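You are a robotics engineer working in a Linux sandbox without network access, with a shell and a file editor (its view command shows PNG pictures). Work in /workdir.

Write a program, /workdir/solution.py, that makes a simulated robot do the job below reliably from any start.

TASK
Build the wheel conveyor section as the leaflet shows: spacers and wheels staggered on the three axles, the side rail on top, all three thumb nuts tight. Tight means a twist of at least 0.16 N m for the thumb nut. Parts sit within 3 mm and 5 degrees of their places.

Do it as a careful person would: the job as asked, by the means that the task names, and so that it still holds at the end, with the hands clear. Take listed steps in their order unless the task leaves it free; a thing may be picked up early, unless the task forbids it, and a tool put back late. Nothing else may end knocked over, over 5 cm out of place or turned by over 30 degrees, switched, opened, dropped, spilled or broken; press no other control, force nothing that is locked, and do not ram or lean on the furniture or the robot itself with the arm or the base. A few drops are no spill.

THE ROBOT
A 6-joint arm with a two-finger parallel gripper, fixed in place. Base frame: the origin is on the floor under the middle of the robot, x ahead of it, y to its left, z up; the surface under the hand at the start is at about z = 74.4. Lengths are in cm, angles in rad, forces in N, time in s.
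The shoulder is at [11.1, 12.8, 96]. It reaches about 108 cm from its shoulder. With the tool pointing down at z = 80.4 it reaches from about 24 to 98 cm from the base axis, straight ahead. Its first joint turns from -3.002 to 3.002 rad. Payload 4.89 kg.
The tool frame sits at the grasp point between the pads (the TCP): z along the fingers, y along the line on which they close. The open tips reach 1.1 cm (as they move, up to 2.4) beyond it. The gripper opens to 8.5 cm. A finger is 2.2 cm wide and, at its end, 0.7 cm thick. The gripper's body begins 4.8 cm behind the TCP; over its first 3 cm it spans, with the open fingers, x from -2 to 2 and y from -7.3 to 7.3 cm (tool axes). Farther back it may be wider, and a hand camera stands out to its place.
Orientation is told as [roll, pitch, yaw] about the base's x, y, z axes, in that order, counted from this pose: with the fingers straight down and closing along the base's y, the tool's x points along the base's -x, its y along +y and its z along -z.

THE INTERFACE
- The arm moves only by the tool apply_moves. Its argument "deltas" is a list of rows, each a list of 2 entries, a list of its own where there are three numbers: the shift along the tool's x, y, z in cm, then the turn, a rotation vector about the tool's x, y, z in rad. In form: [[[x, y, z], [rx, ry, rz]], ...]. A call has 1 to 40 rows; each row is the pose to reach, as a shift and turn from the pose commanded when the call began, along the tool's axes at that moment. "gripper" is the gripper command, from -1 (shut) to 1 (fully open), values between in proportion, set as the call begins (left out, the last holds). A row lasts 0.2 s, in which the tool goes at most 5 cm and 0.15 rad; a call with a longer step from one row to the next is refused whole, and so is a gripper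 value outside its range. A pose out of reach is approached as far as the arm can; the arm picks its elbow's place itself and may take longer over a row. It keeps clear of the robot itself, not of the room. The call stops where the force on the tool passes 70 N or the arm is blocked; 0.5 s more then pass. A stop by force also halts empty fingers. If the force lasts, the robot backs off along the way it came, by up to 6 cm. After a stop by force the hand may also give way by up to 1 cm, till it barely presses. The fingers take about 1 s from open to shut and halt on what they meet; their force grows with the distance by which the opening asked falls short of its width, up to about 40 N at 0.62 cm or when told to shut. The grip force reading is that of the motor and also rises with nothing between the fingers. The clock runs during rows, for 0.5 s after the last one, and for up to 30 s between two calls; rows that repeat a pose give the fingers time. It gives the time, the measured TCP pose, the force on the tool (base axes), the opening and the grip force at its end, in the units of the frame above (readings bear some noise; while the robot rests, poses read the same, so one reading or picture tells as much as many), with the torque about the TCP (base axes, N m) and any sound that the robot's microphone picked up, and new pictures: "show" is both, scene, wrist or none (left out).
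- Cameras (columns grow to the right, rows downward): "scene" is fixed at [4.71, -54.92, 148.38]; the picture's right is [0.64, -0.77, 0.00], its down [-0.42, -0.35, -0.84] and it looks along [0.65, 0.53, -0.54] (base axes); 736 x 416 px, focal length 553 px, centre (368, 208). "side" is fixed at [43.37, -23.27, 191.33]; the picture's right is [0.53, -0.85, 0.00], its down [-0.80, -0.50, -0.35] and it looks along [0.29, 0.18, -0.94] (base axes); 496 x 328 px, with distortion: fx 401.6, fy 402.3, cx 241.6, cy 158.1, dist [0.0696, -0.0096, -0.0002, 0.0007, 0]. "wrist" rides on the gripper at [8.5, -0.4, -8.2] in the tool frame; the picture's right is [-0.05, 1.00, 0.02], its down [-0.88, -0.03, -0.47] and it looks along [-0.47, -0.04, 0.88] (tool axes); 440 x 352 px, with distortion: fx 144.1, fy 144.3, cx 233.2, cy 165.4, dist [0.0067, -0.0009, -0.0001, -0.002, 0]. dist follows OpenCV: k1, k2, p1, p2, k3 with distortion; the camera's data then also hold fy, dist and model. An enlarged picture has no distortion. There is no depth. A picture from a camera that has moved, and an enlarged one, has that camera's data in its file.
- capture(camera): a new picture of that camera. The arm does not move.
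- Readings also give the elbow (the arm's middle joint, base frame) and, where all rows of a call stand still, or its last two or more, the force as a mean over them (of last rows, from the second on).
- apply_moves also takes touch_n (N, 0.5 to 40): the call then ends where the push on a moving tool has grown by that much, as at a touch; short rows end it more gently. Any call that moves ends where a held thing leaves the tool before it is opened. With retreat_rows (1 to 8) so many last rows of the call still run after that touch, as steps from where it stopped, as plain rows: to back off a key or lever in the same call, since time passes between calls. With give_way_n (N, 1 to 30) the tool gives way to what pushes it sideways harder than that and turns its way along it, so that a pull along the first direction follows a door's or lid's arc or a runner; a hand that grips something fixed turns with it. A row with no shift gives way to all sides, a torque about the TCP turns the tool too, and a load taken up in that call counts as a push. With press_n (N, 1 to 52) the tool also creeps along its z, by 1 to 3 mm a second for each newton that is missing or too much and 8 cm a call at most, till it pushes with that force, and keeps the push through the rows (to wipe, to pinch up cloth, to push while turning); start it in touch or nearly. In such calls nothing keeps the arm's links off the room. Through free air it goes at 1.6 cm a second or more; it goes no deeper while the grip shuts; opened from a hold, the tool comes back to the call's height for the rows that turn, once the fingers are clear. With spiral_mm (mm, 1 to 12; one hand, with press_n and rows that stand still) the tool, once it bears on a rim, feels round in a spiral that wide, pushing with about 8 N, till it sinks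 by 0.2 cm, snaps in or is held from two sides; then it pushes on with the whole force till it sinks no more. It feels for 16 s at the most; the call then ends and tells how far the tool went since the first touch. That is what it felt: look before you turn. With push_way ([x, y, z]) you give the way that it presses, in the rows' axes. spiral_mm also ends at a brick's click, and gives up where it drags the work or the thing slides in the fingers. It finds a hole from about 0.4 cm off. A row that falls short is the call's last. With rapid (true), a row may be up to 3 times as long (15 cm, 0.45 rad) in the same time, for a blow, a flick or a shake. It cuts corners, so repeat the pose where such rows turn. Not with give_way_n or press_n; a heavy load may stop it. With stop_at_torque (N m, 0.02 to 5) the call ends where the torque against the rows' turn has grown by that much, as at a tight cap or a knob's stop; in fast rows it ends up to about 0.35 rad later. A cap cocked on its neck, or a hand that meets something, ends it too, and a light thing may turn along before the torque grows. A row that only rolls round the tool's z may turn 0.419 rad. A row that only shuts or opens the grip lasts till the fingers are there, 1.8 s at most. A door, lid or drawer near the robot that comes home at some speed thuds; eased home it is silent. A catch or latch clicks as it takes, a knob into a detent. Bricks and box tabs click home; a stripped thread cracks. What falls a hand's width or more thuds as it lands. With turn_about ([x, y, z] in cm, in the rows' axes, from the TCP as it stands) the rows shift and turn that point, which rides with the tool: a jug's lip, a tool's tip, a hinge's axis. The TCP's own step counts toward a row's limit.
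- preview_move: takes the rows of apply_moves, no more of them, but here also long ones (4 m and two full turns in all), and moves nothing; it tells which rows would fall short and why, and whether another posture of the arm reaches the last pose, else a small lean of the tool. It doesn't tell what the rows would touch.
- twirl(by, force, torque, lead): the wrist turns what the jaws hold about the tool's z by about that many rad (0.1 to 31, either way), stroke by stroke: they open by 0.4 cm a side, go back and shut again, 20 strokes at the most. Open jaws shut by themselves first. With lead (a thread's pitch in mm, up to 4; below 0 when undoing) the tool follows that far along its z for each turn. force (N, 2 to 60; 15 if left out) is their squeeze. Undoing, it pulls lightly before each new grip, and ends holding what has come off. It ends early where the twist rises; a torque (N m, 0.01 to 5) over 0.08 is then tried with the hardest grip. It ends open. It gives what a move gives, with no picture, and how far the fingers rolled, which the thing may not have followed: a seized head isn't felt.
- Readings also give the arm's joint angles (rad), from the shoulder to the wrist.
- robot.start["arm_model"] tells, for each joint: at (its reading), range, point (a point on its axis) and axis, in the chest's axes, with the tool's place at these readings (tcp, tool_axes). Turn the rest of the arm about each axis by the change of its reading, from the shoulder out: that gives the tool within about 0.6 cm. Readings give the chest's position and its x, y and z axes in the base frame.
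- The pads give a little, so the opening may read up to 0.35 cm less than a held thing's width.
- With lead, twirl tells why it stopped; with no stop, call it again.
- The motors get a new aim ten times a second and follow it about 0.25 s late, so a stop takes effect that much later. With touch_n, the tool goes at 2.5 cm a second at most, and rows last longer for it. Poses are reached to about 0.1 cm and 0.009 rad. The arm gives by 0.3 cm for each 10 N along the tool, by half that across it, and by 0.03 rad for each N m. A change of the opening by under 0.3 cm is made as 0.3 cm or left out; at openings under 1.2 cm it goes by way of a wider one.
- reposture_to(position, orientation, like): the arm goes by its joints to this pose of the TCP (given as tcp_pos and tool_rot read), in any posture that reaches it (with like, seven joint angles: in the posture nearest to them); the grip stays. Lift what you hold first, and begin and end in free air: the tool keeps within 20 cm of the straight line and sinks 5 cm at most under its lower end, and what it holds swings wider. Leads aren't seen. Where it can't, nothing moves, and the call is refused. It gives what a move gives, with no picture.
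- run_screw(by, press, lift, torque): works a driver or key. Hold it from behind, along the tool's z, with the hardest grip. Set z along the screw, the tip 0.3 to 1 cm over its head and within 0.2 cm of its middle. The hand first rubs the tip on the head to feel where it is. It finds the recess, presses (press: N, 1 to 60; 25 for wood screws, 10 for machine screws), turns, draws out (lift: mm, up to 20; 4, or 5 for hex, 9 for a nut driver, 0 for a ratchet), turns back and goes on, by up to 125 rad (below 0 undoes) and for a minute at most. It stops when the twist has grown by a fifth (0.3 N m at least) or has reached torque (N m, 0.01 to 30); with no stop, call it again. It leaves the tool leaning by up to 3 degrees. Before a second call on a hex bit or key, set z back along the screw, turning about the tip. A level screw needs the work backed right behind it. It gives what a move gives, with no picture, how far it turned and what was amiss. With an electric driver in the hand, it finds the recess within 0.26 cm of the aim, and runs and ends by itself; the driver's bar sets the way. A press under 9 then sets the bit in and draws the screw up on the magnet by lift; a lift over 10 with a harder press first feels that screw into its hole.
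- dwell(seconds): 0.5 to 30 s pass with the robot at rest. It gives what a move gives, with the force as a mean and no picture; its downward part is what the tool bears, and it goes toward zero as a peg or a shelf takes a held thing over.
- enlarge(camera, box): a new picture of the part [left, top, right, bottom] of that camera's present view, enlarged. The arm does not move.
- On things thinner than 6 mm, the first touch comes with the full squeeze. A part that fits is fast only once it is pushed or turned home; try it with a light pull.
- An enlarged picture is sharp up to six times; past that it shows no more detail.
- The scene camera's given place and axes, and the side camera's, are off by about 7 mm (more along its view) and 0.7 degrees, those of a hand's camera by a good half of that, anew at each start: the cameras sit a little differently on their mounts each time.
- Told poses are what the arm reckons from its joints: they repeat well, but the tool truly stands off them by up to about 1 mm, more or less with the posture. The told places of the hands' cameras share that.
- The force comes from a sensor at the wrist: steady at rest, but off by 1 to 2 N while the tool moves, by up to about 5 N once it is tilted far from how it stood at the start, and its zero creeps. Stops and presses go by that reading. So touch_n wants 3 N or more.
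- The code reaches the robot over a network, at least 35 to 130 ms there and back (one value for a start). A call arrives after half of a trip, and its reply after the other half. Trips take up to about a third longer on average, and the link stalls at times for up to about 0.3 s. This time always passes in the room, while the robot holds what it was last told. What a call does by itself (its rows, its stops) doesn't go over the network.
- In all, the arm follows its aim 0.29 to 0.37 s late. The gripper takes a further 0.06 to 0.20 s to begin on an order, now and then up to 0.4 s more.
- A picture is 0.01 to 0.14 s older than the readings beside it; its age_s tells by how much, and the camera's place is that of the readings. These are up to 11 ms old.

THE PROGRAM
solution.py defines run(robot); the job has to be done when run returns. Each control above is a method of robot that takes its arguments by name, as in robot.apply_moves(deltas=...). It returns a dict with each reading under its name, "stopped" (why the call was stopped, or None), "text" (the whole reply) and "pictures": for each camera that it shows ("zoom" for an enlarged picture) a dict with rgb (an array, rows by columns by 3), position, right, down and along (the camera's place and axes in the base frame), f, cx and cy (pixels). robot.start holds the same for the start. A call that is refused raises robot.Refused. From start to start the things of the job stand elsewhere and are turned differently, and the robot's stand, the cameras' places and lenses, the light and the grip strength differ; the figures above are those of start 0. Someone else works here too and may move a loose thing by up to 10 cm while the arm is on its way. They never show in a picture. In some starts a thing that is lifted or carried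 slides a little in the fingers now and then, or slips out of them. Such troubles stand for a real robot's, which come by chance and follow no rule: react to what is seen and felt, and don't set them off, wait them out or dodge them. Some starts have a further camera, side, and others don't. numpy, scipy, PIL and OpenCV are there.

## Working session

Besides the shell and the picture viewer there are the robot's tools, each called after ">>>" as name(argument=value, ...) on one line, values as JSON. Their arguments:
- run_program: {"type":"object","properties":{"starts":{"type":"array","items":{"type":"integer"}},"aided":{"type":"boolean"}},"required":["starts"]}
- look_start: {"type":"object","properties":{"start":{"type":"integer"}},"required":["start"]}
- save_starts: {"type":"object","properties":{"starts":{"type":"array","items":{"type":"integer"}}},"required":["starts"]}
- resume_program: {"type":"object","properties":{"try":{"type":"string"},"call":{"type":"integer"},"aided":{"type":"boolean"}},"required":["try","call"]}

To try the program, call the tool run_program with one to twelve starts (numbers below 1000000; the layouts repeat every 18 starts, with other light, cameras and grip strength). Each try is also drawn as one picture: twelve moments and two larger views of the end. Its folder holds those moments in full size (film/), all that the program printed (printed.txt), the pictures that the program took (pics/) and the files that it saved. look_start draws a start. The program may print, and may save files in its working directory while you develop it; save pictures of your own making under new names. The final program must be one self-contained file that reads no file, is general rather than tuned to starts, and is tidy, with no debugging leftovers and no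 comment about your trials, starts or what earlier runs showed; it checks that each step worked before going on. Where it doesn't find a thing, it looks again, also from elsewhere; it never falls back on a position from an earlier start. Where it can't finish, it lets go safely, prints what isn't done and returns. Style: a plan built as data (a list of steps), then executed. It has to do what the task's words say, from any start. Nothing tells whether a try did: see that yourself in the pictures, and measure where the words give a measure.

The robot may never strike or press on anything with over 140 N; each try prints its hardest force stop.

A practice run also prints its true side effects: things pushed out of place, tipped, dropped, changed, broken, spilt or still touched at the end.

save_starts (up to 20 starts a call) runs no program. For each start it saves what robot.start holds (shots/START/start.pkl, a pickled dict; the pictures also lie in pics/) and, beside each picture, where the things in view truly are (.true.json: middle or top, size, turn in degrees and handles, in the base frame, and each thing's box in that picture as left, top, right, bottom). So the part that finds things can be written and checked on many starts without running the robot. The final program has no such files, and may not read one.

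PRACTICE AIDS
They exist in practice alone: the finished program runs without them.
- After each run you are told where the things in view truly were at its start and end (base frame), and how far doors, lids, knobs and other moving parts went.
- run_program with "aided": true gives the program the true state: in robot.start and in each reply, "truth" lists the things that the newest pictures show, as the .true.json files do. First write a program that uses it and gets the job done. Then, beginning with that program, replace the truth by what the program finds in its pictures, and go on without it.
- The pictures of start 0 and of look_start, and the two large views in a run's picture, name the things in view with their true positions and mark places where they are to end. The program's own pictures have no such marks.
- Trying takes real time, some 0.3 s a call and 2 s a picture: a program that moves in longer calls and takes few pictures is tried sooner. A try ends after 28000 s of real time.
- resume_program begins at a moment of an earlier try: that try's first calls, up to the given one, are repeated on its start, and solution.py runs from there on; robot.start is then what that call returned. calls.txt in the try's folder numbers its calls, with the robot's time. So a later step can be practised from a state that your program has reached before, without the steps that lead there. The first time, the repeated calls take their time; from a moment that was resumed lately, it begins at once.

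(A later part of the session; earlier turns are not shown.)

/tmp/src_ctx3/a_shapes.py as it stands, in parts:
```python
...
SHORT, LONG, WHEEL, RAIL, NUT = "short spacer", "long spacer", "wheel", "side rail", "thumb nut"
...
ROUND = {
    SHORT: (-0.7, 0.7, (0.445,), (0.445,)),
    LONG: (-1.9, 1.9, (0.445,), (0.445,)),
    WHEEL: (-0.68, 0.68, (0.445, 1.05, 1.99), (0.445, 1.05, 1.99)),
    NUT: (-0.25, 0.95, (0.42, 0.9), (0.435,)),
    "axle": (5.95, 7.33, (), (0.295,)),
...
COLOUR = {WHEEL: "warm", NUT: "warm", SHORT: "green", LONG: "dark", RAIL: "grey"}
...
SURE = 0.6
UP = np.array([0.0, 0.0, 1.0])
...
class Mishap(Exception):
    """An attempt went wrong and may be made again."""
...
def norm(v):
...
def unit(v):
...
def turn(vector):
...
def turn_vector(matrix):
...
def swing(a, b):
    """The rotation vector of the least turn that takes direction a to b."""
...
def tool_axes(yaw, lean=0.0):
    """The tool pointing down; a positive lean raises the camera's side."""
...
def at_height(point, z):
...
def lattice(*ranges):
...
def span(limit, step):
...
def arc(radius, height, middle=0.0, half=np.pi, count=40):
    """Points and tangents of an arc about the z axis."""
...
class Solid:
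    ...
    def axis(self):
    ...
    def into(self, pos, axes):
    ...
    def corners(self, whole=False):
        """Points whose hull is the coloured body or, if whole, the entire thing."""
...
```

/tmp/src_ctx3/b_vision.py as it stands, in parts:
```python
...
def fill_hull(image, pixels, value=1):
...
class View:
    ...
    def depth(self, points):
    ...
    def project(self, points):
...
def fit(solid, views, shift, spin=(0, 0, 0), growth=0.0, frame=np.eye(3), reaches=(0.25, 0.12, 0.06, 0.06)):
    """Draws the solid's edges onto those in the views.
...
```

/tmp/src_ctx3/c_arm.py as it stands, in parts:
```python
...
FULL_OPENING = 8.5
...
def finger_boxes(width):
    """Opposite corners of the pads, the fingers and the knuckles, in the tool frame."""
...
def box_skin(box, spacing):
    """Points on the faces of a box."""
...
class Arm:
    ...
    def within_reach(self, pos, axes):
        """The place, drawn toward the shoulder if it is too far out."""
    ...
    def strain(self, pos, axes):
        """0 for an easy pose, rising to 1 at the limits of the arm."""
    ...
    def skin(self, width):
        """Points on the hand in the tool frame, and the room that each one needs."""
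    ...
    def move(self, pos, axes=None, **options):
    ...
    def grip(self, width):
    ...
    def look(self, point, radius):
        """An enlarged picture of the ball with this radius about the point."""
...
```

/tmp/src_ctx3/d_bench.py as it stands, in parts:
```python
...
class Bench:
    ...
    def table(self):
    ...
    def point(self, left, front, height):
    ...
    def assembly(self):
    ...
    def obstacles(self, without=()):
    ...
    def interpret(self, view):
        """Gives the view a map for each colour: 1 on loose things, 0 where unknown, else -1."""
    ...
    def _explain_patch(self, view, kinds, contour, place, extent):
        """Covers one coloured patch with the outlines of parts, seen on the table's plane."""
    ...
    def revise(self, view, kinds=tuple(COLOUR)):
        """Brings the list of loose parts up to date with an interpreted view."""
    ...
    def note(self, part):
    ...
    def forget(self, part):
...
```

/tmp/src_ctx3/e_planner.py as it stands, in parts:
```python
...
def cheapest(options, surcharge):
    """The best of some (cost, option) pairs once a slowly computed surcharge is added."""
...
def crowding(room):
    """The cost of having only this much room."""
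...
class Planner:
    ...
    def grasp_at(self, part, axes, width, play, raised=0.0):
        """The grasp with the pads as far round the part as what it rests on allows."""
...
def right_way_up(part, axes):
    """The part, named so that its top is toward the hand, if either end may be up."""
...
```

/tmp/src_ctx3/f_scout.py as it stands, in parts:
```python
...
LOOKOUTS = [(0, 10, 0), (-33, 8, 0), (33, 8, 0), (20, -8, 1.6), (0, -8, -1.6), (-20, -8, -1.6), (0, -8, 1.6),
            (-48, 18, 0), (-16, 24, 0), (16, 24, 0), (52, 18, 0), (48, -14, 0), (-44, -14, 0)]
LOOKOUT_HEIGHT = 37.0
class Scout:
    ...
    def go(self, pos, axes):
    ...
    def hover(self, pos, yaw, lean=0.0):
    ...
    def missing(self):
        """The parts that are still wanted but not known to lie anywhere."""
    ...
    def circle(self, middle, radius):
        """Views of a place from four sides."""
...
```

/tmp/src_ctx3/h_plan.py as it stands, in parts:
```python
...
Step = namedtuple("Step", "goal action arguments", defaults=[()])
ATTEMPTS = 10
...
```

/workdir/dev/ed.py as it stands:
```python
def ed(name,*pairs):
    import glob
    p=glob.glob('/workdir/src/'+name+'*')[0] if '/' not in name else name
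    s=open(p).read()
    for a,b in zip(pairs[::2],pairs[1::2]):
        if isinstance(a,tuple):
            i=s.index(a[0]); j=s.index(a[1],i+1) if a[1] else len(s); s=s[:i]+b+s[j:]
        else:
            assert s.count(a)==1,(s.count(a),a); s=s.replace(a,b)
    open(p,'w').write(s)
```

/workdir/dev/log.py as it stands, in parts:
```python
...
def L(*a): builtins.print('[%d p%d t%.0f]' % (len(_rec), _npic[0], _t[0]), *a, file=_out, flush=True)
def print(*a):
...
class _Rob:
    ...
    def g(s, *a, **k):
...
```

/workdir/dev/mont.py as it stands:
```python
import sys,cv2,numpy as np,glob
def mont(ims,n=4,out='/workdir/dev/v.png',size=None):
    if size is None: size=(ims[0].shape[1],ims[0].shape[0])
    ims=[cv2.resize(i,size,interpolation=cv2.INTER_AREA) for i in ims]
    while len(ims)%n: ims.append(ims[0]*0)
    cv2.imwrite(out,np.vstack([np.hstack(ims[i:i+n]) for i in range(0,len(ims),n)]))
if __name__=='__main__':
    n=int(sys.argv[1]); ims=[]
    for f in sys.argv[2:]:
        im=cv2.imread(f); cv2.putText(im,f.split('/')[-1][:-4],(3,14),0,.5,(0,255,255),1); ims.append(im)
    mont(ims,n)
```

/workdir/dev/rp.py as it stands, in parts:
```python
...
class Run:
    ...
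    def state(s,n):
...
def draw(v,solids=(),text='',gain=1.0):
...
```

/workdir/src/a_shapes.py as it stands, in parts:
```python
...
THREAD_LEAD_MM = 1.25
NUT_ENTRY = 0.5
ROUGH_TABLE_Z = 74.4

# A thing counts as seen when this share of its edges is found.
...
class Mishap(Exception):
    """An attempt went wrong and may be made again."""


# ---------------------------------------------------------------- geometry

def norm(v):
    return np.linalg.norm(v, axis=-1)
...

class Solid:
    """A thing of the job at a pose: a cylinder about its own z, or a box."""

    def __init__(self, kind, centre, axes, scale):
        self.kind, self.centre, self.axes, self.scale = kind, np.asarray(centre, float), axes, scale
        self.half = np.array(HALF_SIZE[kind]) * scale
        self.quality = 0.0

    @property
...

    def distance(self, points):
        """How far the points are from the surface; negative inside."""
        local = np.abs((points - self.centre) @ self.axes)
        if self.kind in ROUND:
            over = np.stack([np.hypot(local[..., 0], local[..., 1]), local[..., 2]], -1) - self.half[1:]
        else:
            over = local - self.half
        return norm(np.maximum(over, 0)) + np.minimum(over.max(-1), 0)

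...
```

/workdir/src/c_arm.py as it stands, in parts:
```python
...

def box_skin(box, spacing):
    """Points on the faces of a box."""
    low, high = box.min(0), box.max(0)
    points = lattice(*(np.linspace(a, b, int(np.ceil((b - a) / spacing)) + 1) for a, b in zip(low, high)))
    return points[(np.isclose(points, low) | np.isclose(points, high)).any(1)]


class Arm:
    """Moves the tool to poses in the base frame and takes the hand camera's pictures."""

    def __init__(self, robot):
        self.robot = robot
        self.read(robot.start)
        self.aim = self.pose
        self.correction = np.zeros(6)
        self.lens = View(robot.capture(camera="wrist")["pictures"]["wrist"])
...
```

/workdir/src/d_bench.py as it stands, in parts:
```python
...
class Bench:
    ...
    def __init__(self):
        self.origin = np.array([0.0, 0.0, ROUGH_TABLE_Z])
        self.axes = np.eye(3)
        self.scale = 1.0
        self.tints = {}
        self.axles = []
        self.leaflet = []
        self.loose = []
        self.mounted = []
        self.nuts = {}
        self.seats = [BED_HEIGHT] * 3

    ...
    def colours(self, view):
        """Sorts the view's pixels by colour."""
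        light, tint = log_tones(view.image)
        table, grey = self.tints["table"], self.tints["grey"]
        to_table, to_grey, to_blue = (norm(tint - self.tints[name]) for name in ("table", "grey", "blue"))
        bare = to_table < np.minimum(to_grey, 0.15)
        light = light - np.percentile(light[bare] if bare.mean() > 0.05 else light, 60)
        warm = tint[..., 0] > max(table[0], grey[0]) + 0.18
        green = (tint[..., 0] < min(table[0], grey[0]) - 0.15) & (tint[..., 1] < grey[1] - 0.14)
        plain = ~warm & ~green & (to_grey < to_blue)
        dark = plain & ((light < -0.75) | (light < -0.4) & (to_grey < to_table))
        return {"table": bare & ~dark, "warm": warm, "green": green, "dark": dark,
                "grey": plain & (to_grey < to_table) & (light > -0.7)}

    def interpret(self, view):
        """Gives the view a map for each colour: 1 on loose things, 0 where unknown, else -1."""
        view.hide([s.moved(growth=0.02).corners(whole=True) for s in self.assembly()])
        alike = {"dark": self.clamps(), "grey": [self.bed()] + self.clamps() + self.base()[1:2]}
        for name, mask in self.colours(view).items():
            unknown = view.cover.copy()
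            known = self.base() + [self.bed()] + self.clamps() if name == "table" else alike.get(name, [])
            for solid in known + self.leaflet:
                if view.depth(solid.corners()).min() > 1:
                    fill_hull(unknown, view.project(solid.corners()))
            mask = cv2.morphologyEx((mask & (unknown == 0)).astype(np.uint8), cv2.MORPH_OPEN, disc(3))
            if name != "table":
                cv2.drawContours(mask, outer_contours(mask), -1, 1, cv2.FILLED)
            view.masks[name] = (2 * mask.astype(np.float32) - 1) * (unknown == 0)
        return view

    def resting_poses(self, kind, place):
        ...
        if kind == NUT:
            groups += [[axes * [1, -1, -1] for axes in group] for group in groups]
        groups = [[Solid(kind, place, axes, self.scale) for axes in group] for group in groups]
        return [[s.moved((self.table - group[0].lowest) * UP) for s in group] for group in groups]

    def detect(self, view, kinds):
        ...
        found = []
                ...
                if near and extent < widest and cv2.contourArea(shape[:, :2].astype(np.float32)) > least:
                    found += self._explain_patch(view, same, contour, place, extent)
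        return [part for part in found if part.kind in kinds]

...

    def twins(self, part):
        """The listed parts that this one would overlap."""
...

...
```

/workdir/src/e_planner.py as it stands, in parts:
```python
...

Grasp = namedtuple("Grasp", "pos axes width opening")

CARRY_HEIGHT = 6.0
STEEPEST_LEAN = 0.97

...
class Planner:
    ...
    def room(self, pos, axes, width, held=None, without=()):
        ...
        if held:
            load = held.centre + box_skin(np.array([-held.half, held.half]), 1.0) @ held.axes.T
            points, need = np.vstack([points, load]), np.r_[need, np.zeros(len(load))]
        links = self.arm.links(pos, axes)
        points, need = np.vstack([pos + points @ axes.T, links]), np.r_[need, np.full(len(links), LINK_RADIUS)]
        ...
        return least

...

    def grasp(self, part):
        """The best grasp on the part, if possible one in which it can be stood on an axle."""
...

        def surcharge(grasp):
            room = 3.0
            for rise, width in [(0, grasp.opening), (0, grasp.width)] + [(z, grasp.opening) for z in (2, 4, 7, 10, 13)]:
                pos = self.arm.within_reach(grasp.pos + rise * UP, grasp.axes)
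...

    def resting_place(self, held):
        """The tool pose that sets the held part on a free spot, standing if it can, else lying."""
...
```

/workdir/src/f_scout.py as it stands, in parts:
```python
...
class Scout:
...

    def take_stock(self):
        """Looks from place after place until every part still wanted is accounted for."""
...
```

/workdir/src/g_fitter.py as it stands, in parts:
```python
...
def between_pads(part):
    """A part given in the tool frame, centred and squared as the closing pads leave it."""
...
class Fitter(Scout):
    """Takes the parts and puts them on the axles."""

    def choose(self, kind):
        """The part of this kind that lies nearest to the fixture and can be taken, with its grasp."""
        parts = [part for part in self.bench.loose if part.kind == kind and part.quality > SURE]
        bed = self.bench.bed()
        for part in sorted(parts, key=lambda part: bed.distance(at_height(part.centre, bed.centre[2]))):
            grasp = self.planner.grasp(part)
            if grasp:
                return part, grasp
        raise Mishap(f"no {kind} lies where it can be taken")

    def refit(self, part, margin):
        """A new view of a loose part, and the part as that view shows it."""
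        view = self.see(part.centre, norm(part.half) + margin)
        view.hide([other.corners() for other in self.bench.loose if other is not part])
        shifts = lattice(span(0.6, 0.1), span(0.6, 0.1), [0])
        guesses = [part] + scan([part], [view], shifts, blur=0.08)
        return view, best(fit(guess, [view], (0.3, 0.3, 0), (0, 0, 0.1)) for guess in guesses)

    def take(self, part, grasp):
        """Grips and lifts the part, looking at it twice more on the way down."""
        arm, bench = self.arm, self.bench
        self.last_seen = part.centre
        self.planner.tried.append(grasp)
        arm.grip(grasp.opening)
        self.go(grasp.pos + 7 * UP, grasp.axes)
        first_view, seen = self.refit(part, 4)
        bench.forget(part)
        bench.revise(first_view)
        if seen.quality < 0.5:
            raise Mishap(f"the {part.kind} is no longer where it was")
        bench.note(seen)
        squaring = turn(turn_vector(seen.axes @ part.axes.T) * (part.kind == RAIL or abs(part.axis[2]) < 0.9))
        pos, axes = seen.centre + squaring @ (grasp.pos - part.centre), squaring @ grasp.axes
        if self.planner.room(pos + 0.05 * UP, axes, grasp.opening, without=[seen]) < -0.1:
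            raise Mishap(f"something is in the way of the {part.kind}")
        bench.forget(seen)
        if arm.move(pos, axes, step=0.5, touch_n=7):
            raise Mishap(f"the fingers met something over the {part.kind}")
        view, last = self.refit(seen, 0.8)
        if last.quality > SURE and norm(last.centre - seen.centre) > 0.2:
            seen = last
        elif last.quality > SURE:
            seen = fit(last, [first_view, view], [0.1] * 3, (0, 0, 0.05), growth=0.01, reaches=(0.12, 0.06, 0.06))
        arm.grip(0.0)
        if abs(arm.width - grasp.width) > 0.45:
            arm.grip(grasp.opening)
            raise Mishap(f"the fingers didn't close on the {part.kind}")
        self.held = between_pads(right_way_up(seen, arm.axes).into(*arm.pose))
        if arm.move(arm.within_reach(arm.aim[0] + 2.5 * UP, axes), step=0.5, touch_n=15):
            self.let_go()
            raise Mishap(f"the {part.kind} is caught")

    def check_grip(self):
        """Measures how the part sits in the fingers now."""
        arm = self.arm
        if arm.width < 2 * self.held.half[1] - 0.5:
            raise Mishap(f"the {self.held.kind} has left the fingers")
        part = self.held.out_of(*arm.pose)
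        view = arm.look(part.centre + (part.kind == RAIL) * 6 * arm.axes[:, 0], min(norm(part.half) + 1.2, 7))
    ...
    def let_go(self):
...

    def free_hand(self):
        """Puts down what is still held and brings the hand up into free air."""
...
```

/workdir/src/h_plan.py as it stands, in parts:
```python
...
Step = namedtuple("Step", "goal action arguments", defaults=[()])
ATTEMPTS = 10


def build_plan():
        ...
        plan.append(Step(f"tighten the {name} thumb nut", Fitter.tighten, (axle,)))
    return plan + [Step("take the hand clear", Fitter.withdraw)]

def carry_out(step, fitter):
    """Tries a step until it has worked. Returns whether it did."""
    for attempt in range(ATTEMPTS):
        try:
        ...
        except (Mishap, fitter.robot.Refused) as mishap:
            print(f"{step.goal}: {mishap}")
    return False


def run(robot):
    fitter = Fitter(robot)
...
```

View /workdir/dev/v.png

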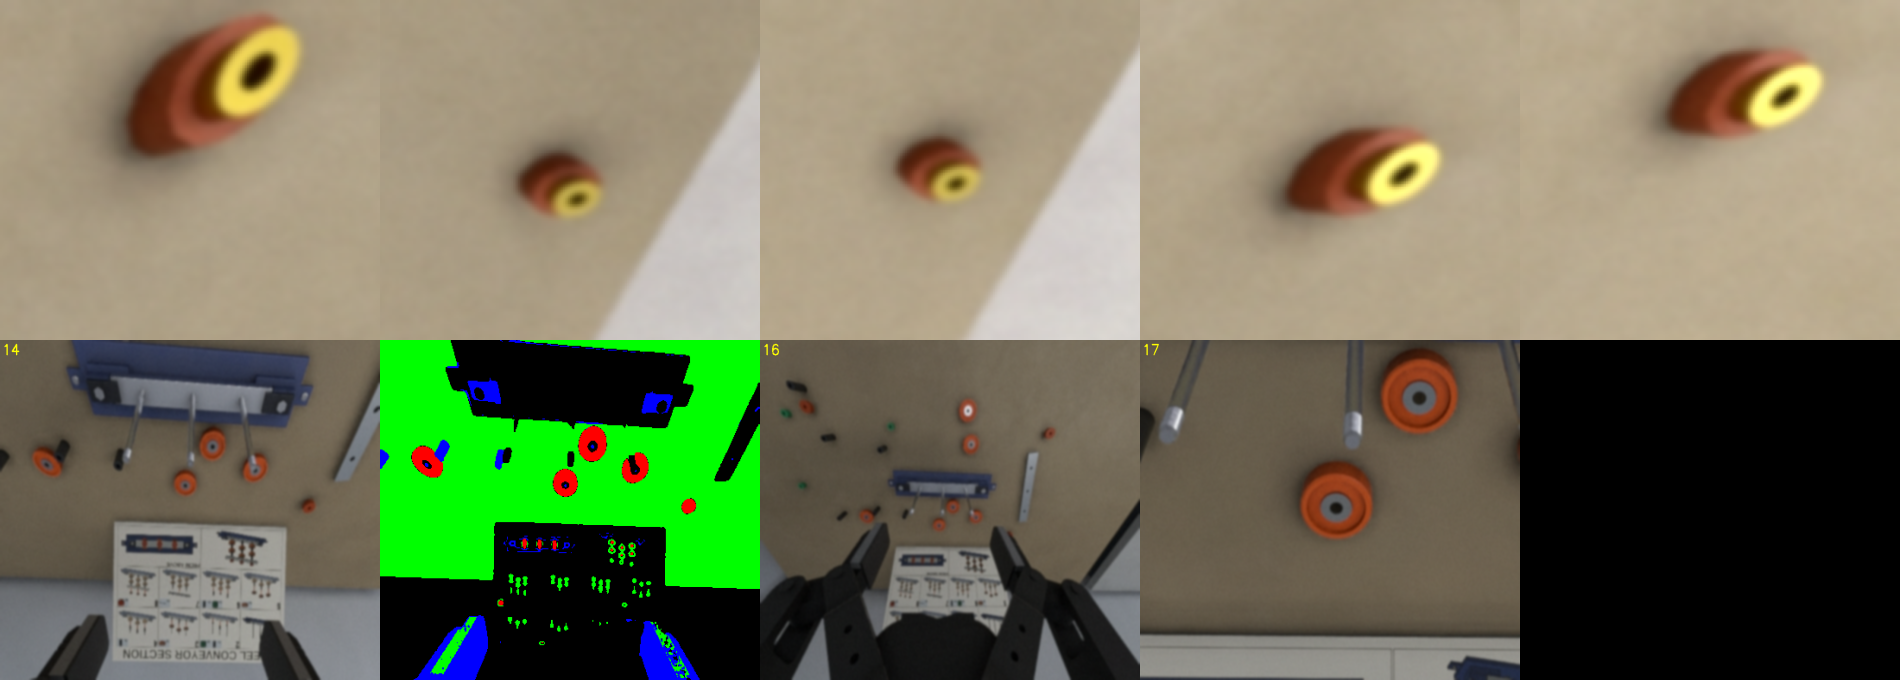

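```bash
cd /workdir && python3 - <<'E'
import sys; sys.path.insert(0,'dev')
from ed import ed
ed('c_',('def box_skin','class Arm'),'')
ed('a_',
'''    """An attempt went wrong and may be made again."""
''','''    """An attempt went wrong and may be made again."""


class Unavailable(Mishap):
    """A part that is needed was not found, or lies where the hand can't get at it."""
''',
'class Solid:','''def box_skin(box, spacing):
    """Points on the faces of a box."""
    low, high = box.min(0), box.max(0)
    points = lattice(*(np.linspace(a, b, int(np.ceil((b - a) / spacing)) + 1) for a, b in zip(low, high)))
    return points[(np.isclose(points, low) | np.isclose(points, high)).any(1)]


class Solid:''',
'''    def distance(self, points):''','''    def skin(self):
        """Points all over the thing's outside."""
        if self.kind in ROUND:
            return self.corners(whole=True)
        return self.centre + box_skin(np.array([-self.half, self.half]), 1.0) @ self.axes.T

    def distance(self, points):''')
ed('d_',
'''        plain = ~warm''','''        warm |= ~green & (tint[..., 1] < table[1] - 0.35)
        plain = ~warm''',
'''                if view.depth(solid.corners()).min() > 1:
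                    fill_hull(unknown, view.project(solid.corners()))
''','''                points = solid.skin()
                points = points[view.depth(points) > 1]
                if len(points):
                    fill_hull(unknown, view.project(points))
''',
'''            groups += [[axes * [1, -1, -1] for axes in group] for group in groups]
''','''            groups += [[axes * [1, -1, -1] for axes in group] for group in groups]
            groups += [[yaw @ turn([side * NUT_REST_TILT, 0, 0]) for yaw in yaws] for side in (1, -1)]
''',
'''        self.loose = []
        self.mounted''','''        self.loose = []
        self.strays = []
        self.mounted''',
'''                    found += self._explain_patch(view, same, contour, place, extent)
''','''                    parts = self._explain_patch(view, same, contour, place, extent)
                    found += parts
                    if all(part.quality <= SURE for part in parts):
                        self.strays.append((colour, place))
''',
'''    def twins(self, part):''','''    def stray_places(self, kinds):
        """Where patches in the colours of these kinds went unexplained, the most often seen first."""
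        colours = {COLOUR[kind] for kind in kinds}
        known = [part for part in self.loose + self.assembly() if COLOUR.get(part.kind) in colours]
        places = [place for colour, place in self.strays
                  if colour in colours and all(part.distance(place) > 2 for part in known)]
        while places:
            group = max(([p for p in places if norm(p - place) < 3] for place in places), key=len)
            yield np.mean(group, 0)
            places = [place for place in places if norm(place - np.mean(group, 0)) > 8]

    def twins(self, part):''')
ed('a_','NUT_ENTRY = 0.5\n','NUT_ENTRY = 0.5\nNUT_REST_TILT = 0.98\n')
ed('f_',('    def take_stock',''),'''    def searches(self):
        """Ways to look for what is missing, the likeliest first."""
        bench = self.bench
        lookouts = [(bench.point(left, front, LOOKOUT_HEIGHT), bench.facing + yaw) for left, front, yaw in LOOKOUTS]
        bench.strays = []
        if self.last_seen is not None:
            lookouts.sort(key=lambda lookout: norm(lookout[0] - self.last_seen))
            yield from [(self.glance, self.last_seen), (self.search_near, self.last_seen, 14)]
        yield from [(self.look_around, *lookout) for lookout in lookouts]
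        yield from [(self.search_near, bench.point(left, 0, 0), 14) for left in (-10, 10)]
        for place in itertools.islice(bench.stray_places(self.missing()), 3):
            yield from [(self.glance, place), (self.search_near, place, 7)]

    def take_stock(self):
        """Looks from place after place until every part still wanted is accounted for."""
        for search, *arguments in self.searches():
            if not self.missing():
                return
            self.arm.grip(FULL_OPENING)
            search(*arguments)
''')
ed('e_',
'''Grasp = namedtuple("Grasp", "pos axes width opening")

CARRY_HEIGHT = 6.0
''','''Grasp = namedtuple("Grasp", "pos axes width opening way_out", defaults=[UP])

APPROACH = 7.0
CARRY_HEIGHT = 6.0
''',
'''            load = held.centre + box_skin(np.array([-held.half, held.half]), 1.0) @ held.axes.T
            points, need = np.vstack([points, load]), np.r_[need, np.zeros(len(load))]
''','''            load = held.skin()
            points, need = np.vstack([points, load]), np.r_[need, np.full(len(load), 0.3)]
''',
'''    def grasp(self, part):''','''    def room_along(self, places, axes, width, held=None, without=()):
        """The least room at these places of the tool."""
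        room = np.inf
        for pos in places:
            room = min(room, self.room(self.arm.within_reach(pos, axes), axes, width, held, without))
            if room < 0:
                break
        return room

    def way_out(self, grasp, part):
        """The steepest direction in which the hand and the part get away, and the room on that way."""
        held = part.into(grasp.pos, grasp.axes)
        inside = [axle for axle in self.bench.axles if part.distance(at_height(axle.top, part.centre[2])) < 0]
        ways = [UP] + [unit(rise * UP + side * out) for rise in (1.7, 0.4) for out in self.bench.axes.T[1::-1]
                       for side in (1, -1) if not inside]
        for way in ways:
            places = [grasp.pos + gone * UP + min(gone, APPROACH) * (way - UP) for gone in range(2, 17, 2)]
            room = self.room_along(places, grasp.axes, grasp.opening, held, [part] + inside)
            if room >= 0:
                break
        return way, room

    def grasp(self, part):''',
('            room = 3.0\n            for rise, width','    def resting_place'),
'''            room = self.room(grasp.pos, grasp.axes, grasp.opening, without=[part])
            if room < 0 or self.room(grasp.pos, grasp.axes, grasp.width, without=[part]) < 0:
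                return np.inf
            way, room_on_way = self.way_out(grasp, part)
            sight = np.linspace(part.centre, grasp.pos + 4 * way + grasp.axes @ self.arm.lens.eye, 20)
            hidden = any(solid.distance(sight).min() < 0.3 for solid in self.bench.obstacles([part]))
            return crowding(min(room, room_on_way)) + 1 - way[2] + hidden + self.repeats(grasp.pos, grasp.axes)

        grasp = cheapest(options, surcharge)
        return grasp and grasp._replace(way_out=self.way_out(grasp, part)[0])

    def repeats(self, pos, axes):
        """The cost of trying again what has been tried."""
        return 0.7 * sum(norm(pos - old_pos) < 2 and np.trace(old_axes.T @ axes) > 2.85
                         for old_pos, old_axes in self.tried)

    def shove(self, part):
        """A pose for the shut fingers beside the part and the shift that pushes it into the open, or None."""
        bench = self.bench
        body = part.skin()
        tips = np.vstack([box_skin(box, 3.0) for box in finger_boxes(0.0)[:2]])
        options = []
        for way in arc(1.0, 0.0, bench.facing + np.pi / 12, count=12)[0]:
            gaps = [min(solid.distance(body + gone * way + 0.3 * UP).min() for solid in bench.obstacles([part]))
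                    for gone in range(1, 8)]
            if min(gaps) < 0:
                continue
            gain = min(bench.bed().distance(part.centre + 5 * way), 9) + min(gaps[-1], 3)
            behind = part.centre + way * (((body - part.centre) @ way).min() - 0.4)
            for yaw, lean, height in lattice(span(np.pi, np.pi / 6)[1:], span(0.9, 0.3), (0.4, 1.1)):
                axes = tool_axes(bench.facing + yaw, lean)
                ends = tips @ axes.T
                pos = behind - ends.mean(0) - way * ((ends - ends.mean(0)) @ way).max()
                pos = at_height(pos, part.lowest + height - ends[:, 2].min())
                if self.arm.strain(pos, axes) < 1 and self.arm.strain(pos + 5 * way, axes) < 1:
                    cost = abs(lean) + height - 0.5 * gain - abs(axes[:, 1] @ way) + self.repeats(pos, axes)
                    options.append((cost, (pos, axes, 5 * way)))

        def surcharge(option):
            pos, axes, shift = option
            down = self.room_along([pos + rise * UP for rise in range(0, 17, 2)], axes, 0.0)
            along = (pos + share * shift for share in (0.3, 0.6, 1))
            return np.inf if down < 0 else crowding(self.room_along(along, axes, 0.0, without=[part]))

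        return cheapest(options, surcharge)

''')
ed('g_',
('    def choose','    def refit'),'''    def choose(self, kind):
        """The part of this kind that lies nearest to the fixture and can be taken, with its grasp."""
        bed = self.bench.bed()
        parts = [part for part in self.bench.loose if part.kind == kind and part.quality > SURE]
        parts.sort(key=lambda part: bed.distance(at_height(part.centre, bed.centre[2])))
        for part in parts:
            grasp = self.planner.grasp(part)
            if grasp:
                return part, grasp
        if any(self.push_out(part) for part in parts):
            raise Mishap(f"the {kind} had to be pushed into the open first")
        self.bench.loose = [part for part in self.bench.loose if part not in parts]
        raise Unavailable(f"no {kind} lies where it can be taken")

    def push_out(self, part):
        """Pushes a part with the shut fingers to where there is room round it. Returns whether it could."""
        shove = self.planner.shove(part)
        if shove is None:
            return False
        pos, axes, shift = shove
        self.planner.tried.append((pos, axes))
        self.arm.grip(0.0)
        self.go(pos + 3 * UP, axes)
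        self.bench.forget(part)
        self.last_seen = part.centre + shift
        if not self.arm.move(pos, step=0.3, touch_n=5):
            self.arm.move(pos + shift, step=0.2, touch_n=6)
        return True

''',
('    def take','    def check_grip'),'''    def take(self, part, grasp):
        """Grips and lifts the part, looking at it twice more on the way."""
        arm, bench = self.arm, self.bench
        self.last_seen = part.centre
        self.planner.tried.append((grasp.pos, grasp.axes))
        arm.grip(grasp.opening)
        self.go(grasp.pos + APPROACH * grasp.way_out, grasp.axes)
        view, seen = self.refit(part, 4)
        bench.forget(part)
        bench.revise(view)
        if seen.quality < 0.5:
            raise Mishap(f"the {part.kind} is no longer where it was")
        bench.note(seen)
        squaring = turn(turn_vector(seen.axes @ part.axes.T) * (part.kind == RAIL or abs(part.axis[2]) < 0.9))
        grasp = grasp._replace(pos=seen.centre + squaring @ (grasp.pos - part.centre), axes=squaring @ grasp.axes)
        if self.planner.room(grasp.pos + 0.05 * UP, grasp.axes, grasp.opening, without=[seen]) < -0.1:
            raise Mishap(f"something is in the way of the {part.kind}")
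        bench.forget(seen)
        try:
            self.close_on(seen, grasp, view)
        finally:
            away = grasp.way_out * (2.5 if grasp.way_out is UP else APPROACH)
            caught = arm.move(arm.within_reach(arm.aim[0] + away, grasp.axes), step=0.5, touch_n=15)
        if caught:
            self.let_go()
            raise Mishap(f"the {part.kind} is caught")

    def close_on(self, part, grasp, first_view):
        arm = self.arm
        if arm.move(grasp.pos, grasp.axes, step=0.5, touch_n=7):
            raise Mishap(f"the fingers met something over the {part.kind}")
        view, last = self.refit(part, 0.8)
        if last.quality > SURE and norm(last.centre - part.centre) > 0.2:
            part = last
        elif last.quality > SURE:
            part = fit(last, [first_view, view], [0.1] * 3, (0, 0, 0.05), growth=0.01, reaches=(0.12, 0.06, 0.06))
        arm.grip(0.0)
        L('   closed', arm.width, grasp.width, grasp.way_out)  #D
        if abs(arm.width - grasp.width) > 0.45:
            arm.grip(grasp.opening)
            raise Mishap(f"the fingers didn't close on the {part.kind}")
        self.held = between_pads(right_way_up(part, arm.axes).into(*arm.pose))

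''',
'''    def free_hand(self):''','''    def inspect(self):
        """Checks from the side that every part still sits in its place."""
        arm, bench = self.arm, self.bench
        unseen = [part for part in bench.mounted if part.kind != RAIL]
        for left, height, lean in ((0, 17, 0.0), (-6, 20, 0.3), (6, 14, 0.2)):
            self.hover(bench.point(left, 9, height - 5), bench.facing, -0.4 - lean)
            for axle in bench.axles:
                stack = [part for part in unseen if norm((part.centre - axle.centre)[:2]) < 1]
                if stack:
                    view = arm.look(axle.centre, 7)
                    seen = [fit(part, [view], (0.05, 0.05, 0.1), reaches=(0.15, 0.08, 0.06)) for part in stack]
                    L('   inspect', [(part.kind[:5], round(part.quality, 2)) for part in seen])  #D

    def free_hand(self):''')
ed('h_',
'ATTEMPTS = 10\n','ATTEMPTS = 12\nFRUITLESS_SEARCHES = 3\n',
'''    return plan + [Step("take''','''    return plan + [Step("check the whole section", Fitter.inspect), Step("take''',
'''    for attempt in range(ATTEMPTS):''','''    fruitless = 0
    for attempt in range(ATTEMPTS):''',
'''{mishap}")
''','''{mishap}")
            fruitless += isinstance(mishap, Unavailable)
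        if fruitless == FRUITLESS_SEARCHES:
            break
''')
E
cd dev; python3 t10.py | head -40; cat > t11.py <<'E'
from rp import *
for name,n,kind in (('019_start48',449,SHORT),('019_start39',678,NUT),('019_start47',586,RAIL)):
    r=Run(name); f=r.state(n)
    if kind==SHORT: f.bench.revise(f.bench.interpret(r.view(n)))
    if kind==NUT: p=Solid(NUT,[65.62,-16.03,74.91],turn(swing(UP,unit(np.array([-.38,.74,.55])))),.946); p.quality=.9; f.bench.note(p)
    if kind==RAIL:
        p=[p for p in f.bench.loose if p.kind==kind][0]; p.centre=np.array([55.98,-53.12,76.45])
    for p in f.bench.loose:
        if p.kind==kind:
            t=time.time(); g=f.planner.grasp(p); t1=time.time(); s=f.planner.shove(p); B=f.bench.axes
            print(name,(p.centre-f.bench.origin)@B,g and (g.axes[:,2]@B,g.way_out@B),'%.1fs'%(t1-t),s and ((s[0]-f.bench.origin)@B,s[1][:,2]@B,s[1][:,1]@B,s[2]@B),'%.1fs'%(time.time()-t1))
E
python3 t11.py
```

```text
   fit <thumb nut [43.66 43.23 75.57] ax[0. 0. 1.] s0.948 q0.68>
   fit <thumb nut [43.61 43.42 75.97] ax[ 0.09 -1.    0.  ] s0.948 q0.47>
   fit <thumb nut [43.45 43.73 75.57] ax[ 0.  0. -1.] s0.948 q0.91>
   fit <thumb nut [43.75 42.96 75.97] ax[-0.29  0.96 -0.  ] s0.948 q0.51>
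   fit <thumb nut [43.46 43.15 75.88] ax[ 0.83 -0.07  0.56] s0.948 q0.49>
   fit <thumb nut [43.89 43.29 75.88] ax[-0.53 -0.64  0.56] s0.948 q0.49>
630 [<thumb nut [43.45 43.73 75.57] ax[ 0.  0. -1.] s0.948 q0.91>]
   fit <thumb nut [44.   43.49 75.57] ax[0. 0. 1.] s0.948 q0.82>
   fit <thumb nut [43.98 43.75 75.97] ax[ 0.28 -0.96  0.  ] s0.948 q0.58>
   fit <thumb nut [43.48 43.82 75.57] ax[ 0.  0. -1.] s0.948 q0.94>
   fit <thumb nut [44.34 43.57 75.97] ax[-0.97 -0.26 -0.  ] s0.948 q0.63>
   fit <thumb nut [43.9  43.26 75.88] ax[0.63 0.55 0.56] s0.948 q0.71>
   fit <thumb nut [44.15 43.68 75.88] ax[-0.11 -0.82  0.56] s0.948 q0.63>
665 [<thumb nut [43.48 43.82 75.57] ax[ 0.  0. -1.] s0.948 q0.94>]
   fit <thumb nut [44.02 43.46 75.57] ax[0. 0. 1.] s0.948 q0.84>
   fit <thumb nut [43.69 43.37 75.97] ax[0.99 0.13 0.  ] s0.948 q0.64>
   fit <thumb nut [43.5  43.79 75.57] ax[ 0.  0. -1.] s0.948 q0.95>
   fit <thumb nut [44.38 43.53 75.97] ax[-0.98 -0.21 -0.  ] s0.948 q0.57>
   fit <thumb nut [43.93 43.54 75.88] ax[ 0.71 -0.43  0.56] s0.948 q0.78>
   fit <thumb nut [44.16 43.67 75.88] ax[-0.13 -0.82  0.56] s0.948 q0.66>
666 [<thumb nut [43.5  43.79 75.57] ax[ 0.  0. -1.] s0.948 q0.95>]
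   fit <thumb nut [43.47 42.96 75.58] ax[0. 0. 1.] s0.948 q0.67>
   fit <thumb nut [43.22 43.16 75.97] ax[ 0.67 -0.74  0.  ] s0.948 q0.51>
   fit <thumb nut [43.44 43.68 75.57] ax[ 0.  0. -1.] s0.948 q0.87>
   fit <thumb nut [43.7  43.2  75.97] ax[-0.47 -0.88 -0.  ] s0.948 q0.48>
   fit <thumb nut [43.48 43.12 75.88] ax[ 0.03 -0.83  0.56] s0.948 q0.69>
   fit <thumb nut [43.73 42.99 75.88] ax[-0.66 -0.5   0.56] s0.948 q0.53>
708 [<thumb nut [43.44 43.68 75.57] ax[ 0.  0. -1.] s0.948 q0.87>]
   fit <thumb nut [43.47 42.94 75.58] ax[0. 0. 1.] s0.948 q0.67>
   fit <thumb nut [43.25 43.17 75.97] ax[ 0.77 -0.64  0.  ] s0.948 q0.48>
   fit <thumb nut [43.43 43.65 75.57] ax[ 0.  0. -1.] s0.948 q0.88>
   fit <thumb nut [43.69 43.21 75.97] ax[-0.4  -0.92 -0.  ] s0.948 q0.50>
   fit <thumb nut [43.47 43.11 75.88] ax[ 0.04 -0.83  0.56] s0.948 q0.69>
   fit <thumb nut [43.76 42.9  75.88] ax[-0.76 -0.34  0.56] s0.948 q0.52>
709 [<thumb nut [43.43 43.65 75.57] ax[ 0.  0. -1.] s0.948 q0.88>]
{'table': array([ 0.09, -0.18], dtype=float32), 'blue': array([-0.09,  0.28], dtype=float32), 'grey': array([-0.02,  0.05], dtype=float32)}
019_start48 [-1.26  6.32  0.83] None 0.8s (array([-2.07,  5.28,  3.43]), array([ 0.39, -0.68, -0.62]), array([-0.87, -0.5 ,  0.  ]), array([-0.,  5.,  0.])) 0.9s
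019_start39 [  0.1  -14.13   0.9 ] None 0.3s (array([  3.15, -15.28,   3.68]), array([-0.26, -0.15, -0.96]), array([ 0.5 , -0.87,  0.  ]), array([-4.33,  2.5 ,  0.  ])) 0.6s
019_start39 [0.03 5.36 1.12] (array([-0.68, -0.45, -0.57]), array([-0.  ,  0.51,  0.86])) 0.5s (array([2.94, 5.03, 3.57]), array([-0.28, -0.49, -0.83]), array([ 0.87, -0.5 ,  0.  ]), array([-4.33,  2.5 ,  0.  ])) 1.3s
019_start47 [10.14 -5.67  3.29] (array([ 0.13,  0.12, -0.98]), array([-0.  , -0.51,  0.86])) 0.2s None 0.1s
```

```bash
cd /workdir/dev; cat > t12.py <<'E'
from rp import *
r=Run('019_start39'); f=r.state(678); b=f.bench; B=b.axes
p=[p for p in b.loose if p.kind==NUT and ((p.centre-b.origin)@B)[1]<-10][0]
print(p,b.leaflet[0],b.leaflet[0].axes.T@B, [(q.kind,(q.centre-b.origin)@B) for q in b.loose])
for yaw in (0,.8,1.57,2.4,3.1,-.8,-1.57,-2.4):
  for lean in (0,-.3,.3):
    g=f.planner.grasp_at(p,tool_axes(b.facing+yaw,lean),2*p.half[0],.7)
    rooms={o.kind:round(f.planner.room(g.pos,g.axes,g.opening,without=[x for x in b.assembly()+b.loose+b.leaflet if x is not o]),1) for o in b.assembly()+b.leaflet}
    print(yaw,lean,'strain %.2f'%f.arm.strain(g.pos+UP,g.axes),{k:v for k,v in rooms.items() if v<.5})
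v=r.view(14); im=draw(v)
for q in v.project(b.leaflet[0].skin()[::3]): cv2.circle(im,tuple((q*2).astype(int).tolist()),1,(0,255,0),-1)
ims=[im]
for n in [c for c in r.calls if 60<c<95][:3]:
    v=r.view(n,f); im=draw(v)
    for q in v.project(b.leaflet[0].skin()[::3]): cv2.circle(im,tuple(np.clip(q*2,-9e3,9e3).astype(int).tolist()),1,(0,255,0),-1)
ims.append(cv2.imread(r.dir+'/film/'+sorted(os.listdir(r.dir+'/film'))[-1]))
mont(ims,2)
E
python3 t12.py
```

```text
<thumb nut [ 85.01 -18.05  74.69] ax[ 0.  0. -1.] s0.946 q0.96> <leaflet [100.9   -8.88  88.77] ax[-0.82  0.29  0.5 ] s46.742 q0.00> [[-0.97  0.23  0.  ]
 [-0.12 -0.49  0.87]
 [ 0.2   0.84  0.5 ]] [('thumb nut', array([  0.1 , -14.13,   0.9 ]))]
0 0 strain 0.00 {}
0 -0.3 strain 0.00 {}
0 0.3 strain 0.02 {'leaflet': -0.9}
0.8 0 strain 0.00 {'leaflet': -0.7}
0.8 -0.3 strain 0.00 {'leaflet': 0.2}
0.8 0.3 strain 0.00 {'leaflet': -1.0}
1.57 0 strain 0.00 {'leaflet': -0.8}
1.57 -0.3 strain 0.00 {'leaflet': -1.1}
1.57 0.3 strain 0.00 {'leaflet': -0.1}
2.4 0 strain 0.00 {'leaflet': -0.6}
2.4 -0.3 strain 0.00 {'leaflet': -1.0}
2.4 0.3 strain 0.00 {'axle': 0.3}
3.1 0 strain 0.75 {'leaflet': -1.1}
3.1 -0.3 strain 0.90 {'leaflet': -0.8}
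3.1 0.3 strain 0.68 {}
-0.8 0 strain 0.00 {'leaflet': 0.2}
-0.8 -0.3 strain 0.00 {'axle': 0.4}
-0.8 0.3 strain 0.00 {'leaflet': -0.9}
-1.57 0 strain 0.00 {'leaflet': -0.8}
-1.57 -0.3 strain 0.00 {'leaflet': -0.1}
-1.57 0.3 strain 0.00 {'leaflet': -1.1}
-2.4 0 strain 0.00 {'leaflet': -0.6}
-2.4 -0.3 strain 0.00 {'leaflet': -1.0}
-2.4 0.3 strain 0.00 {'leaflet': 0.2}
```

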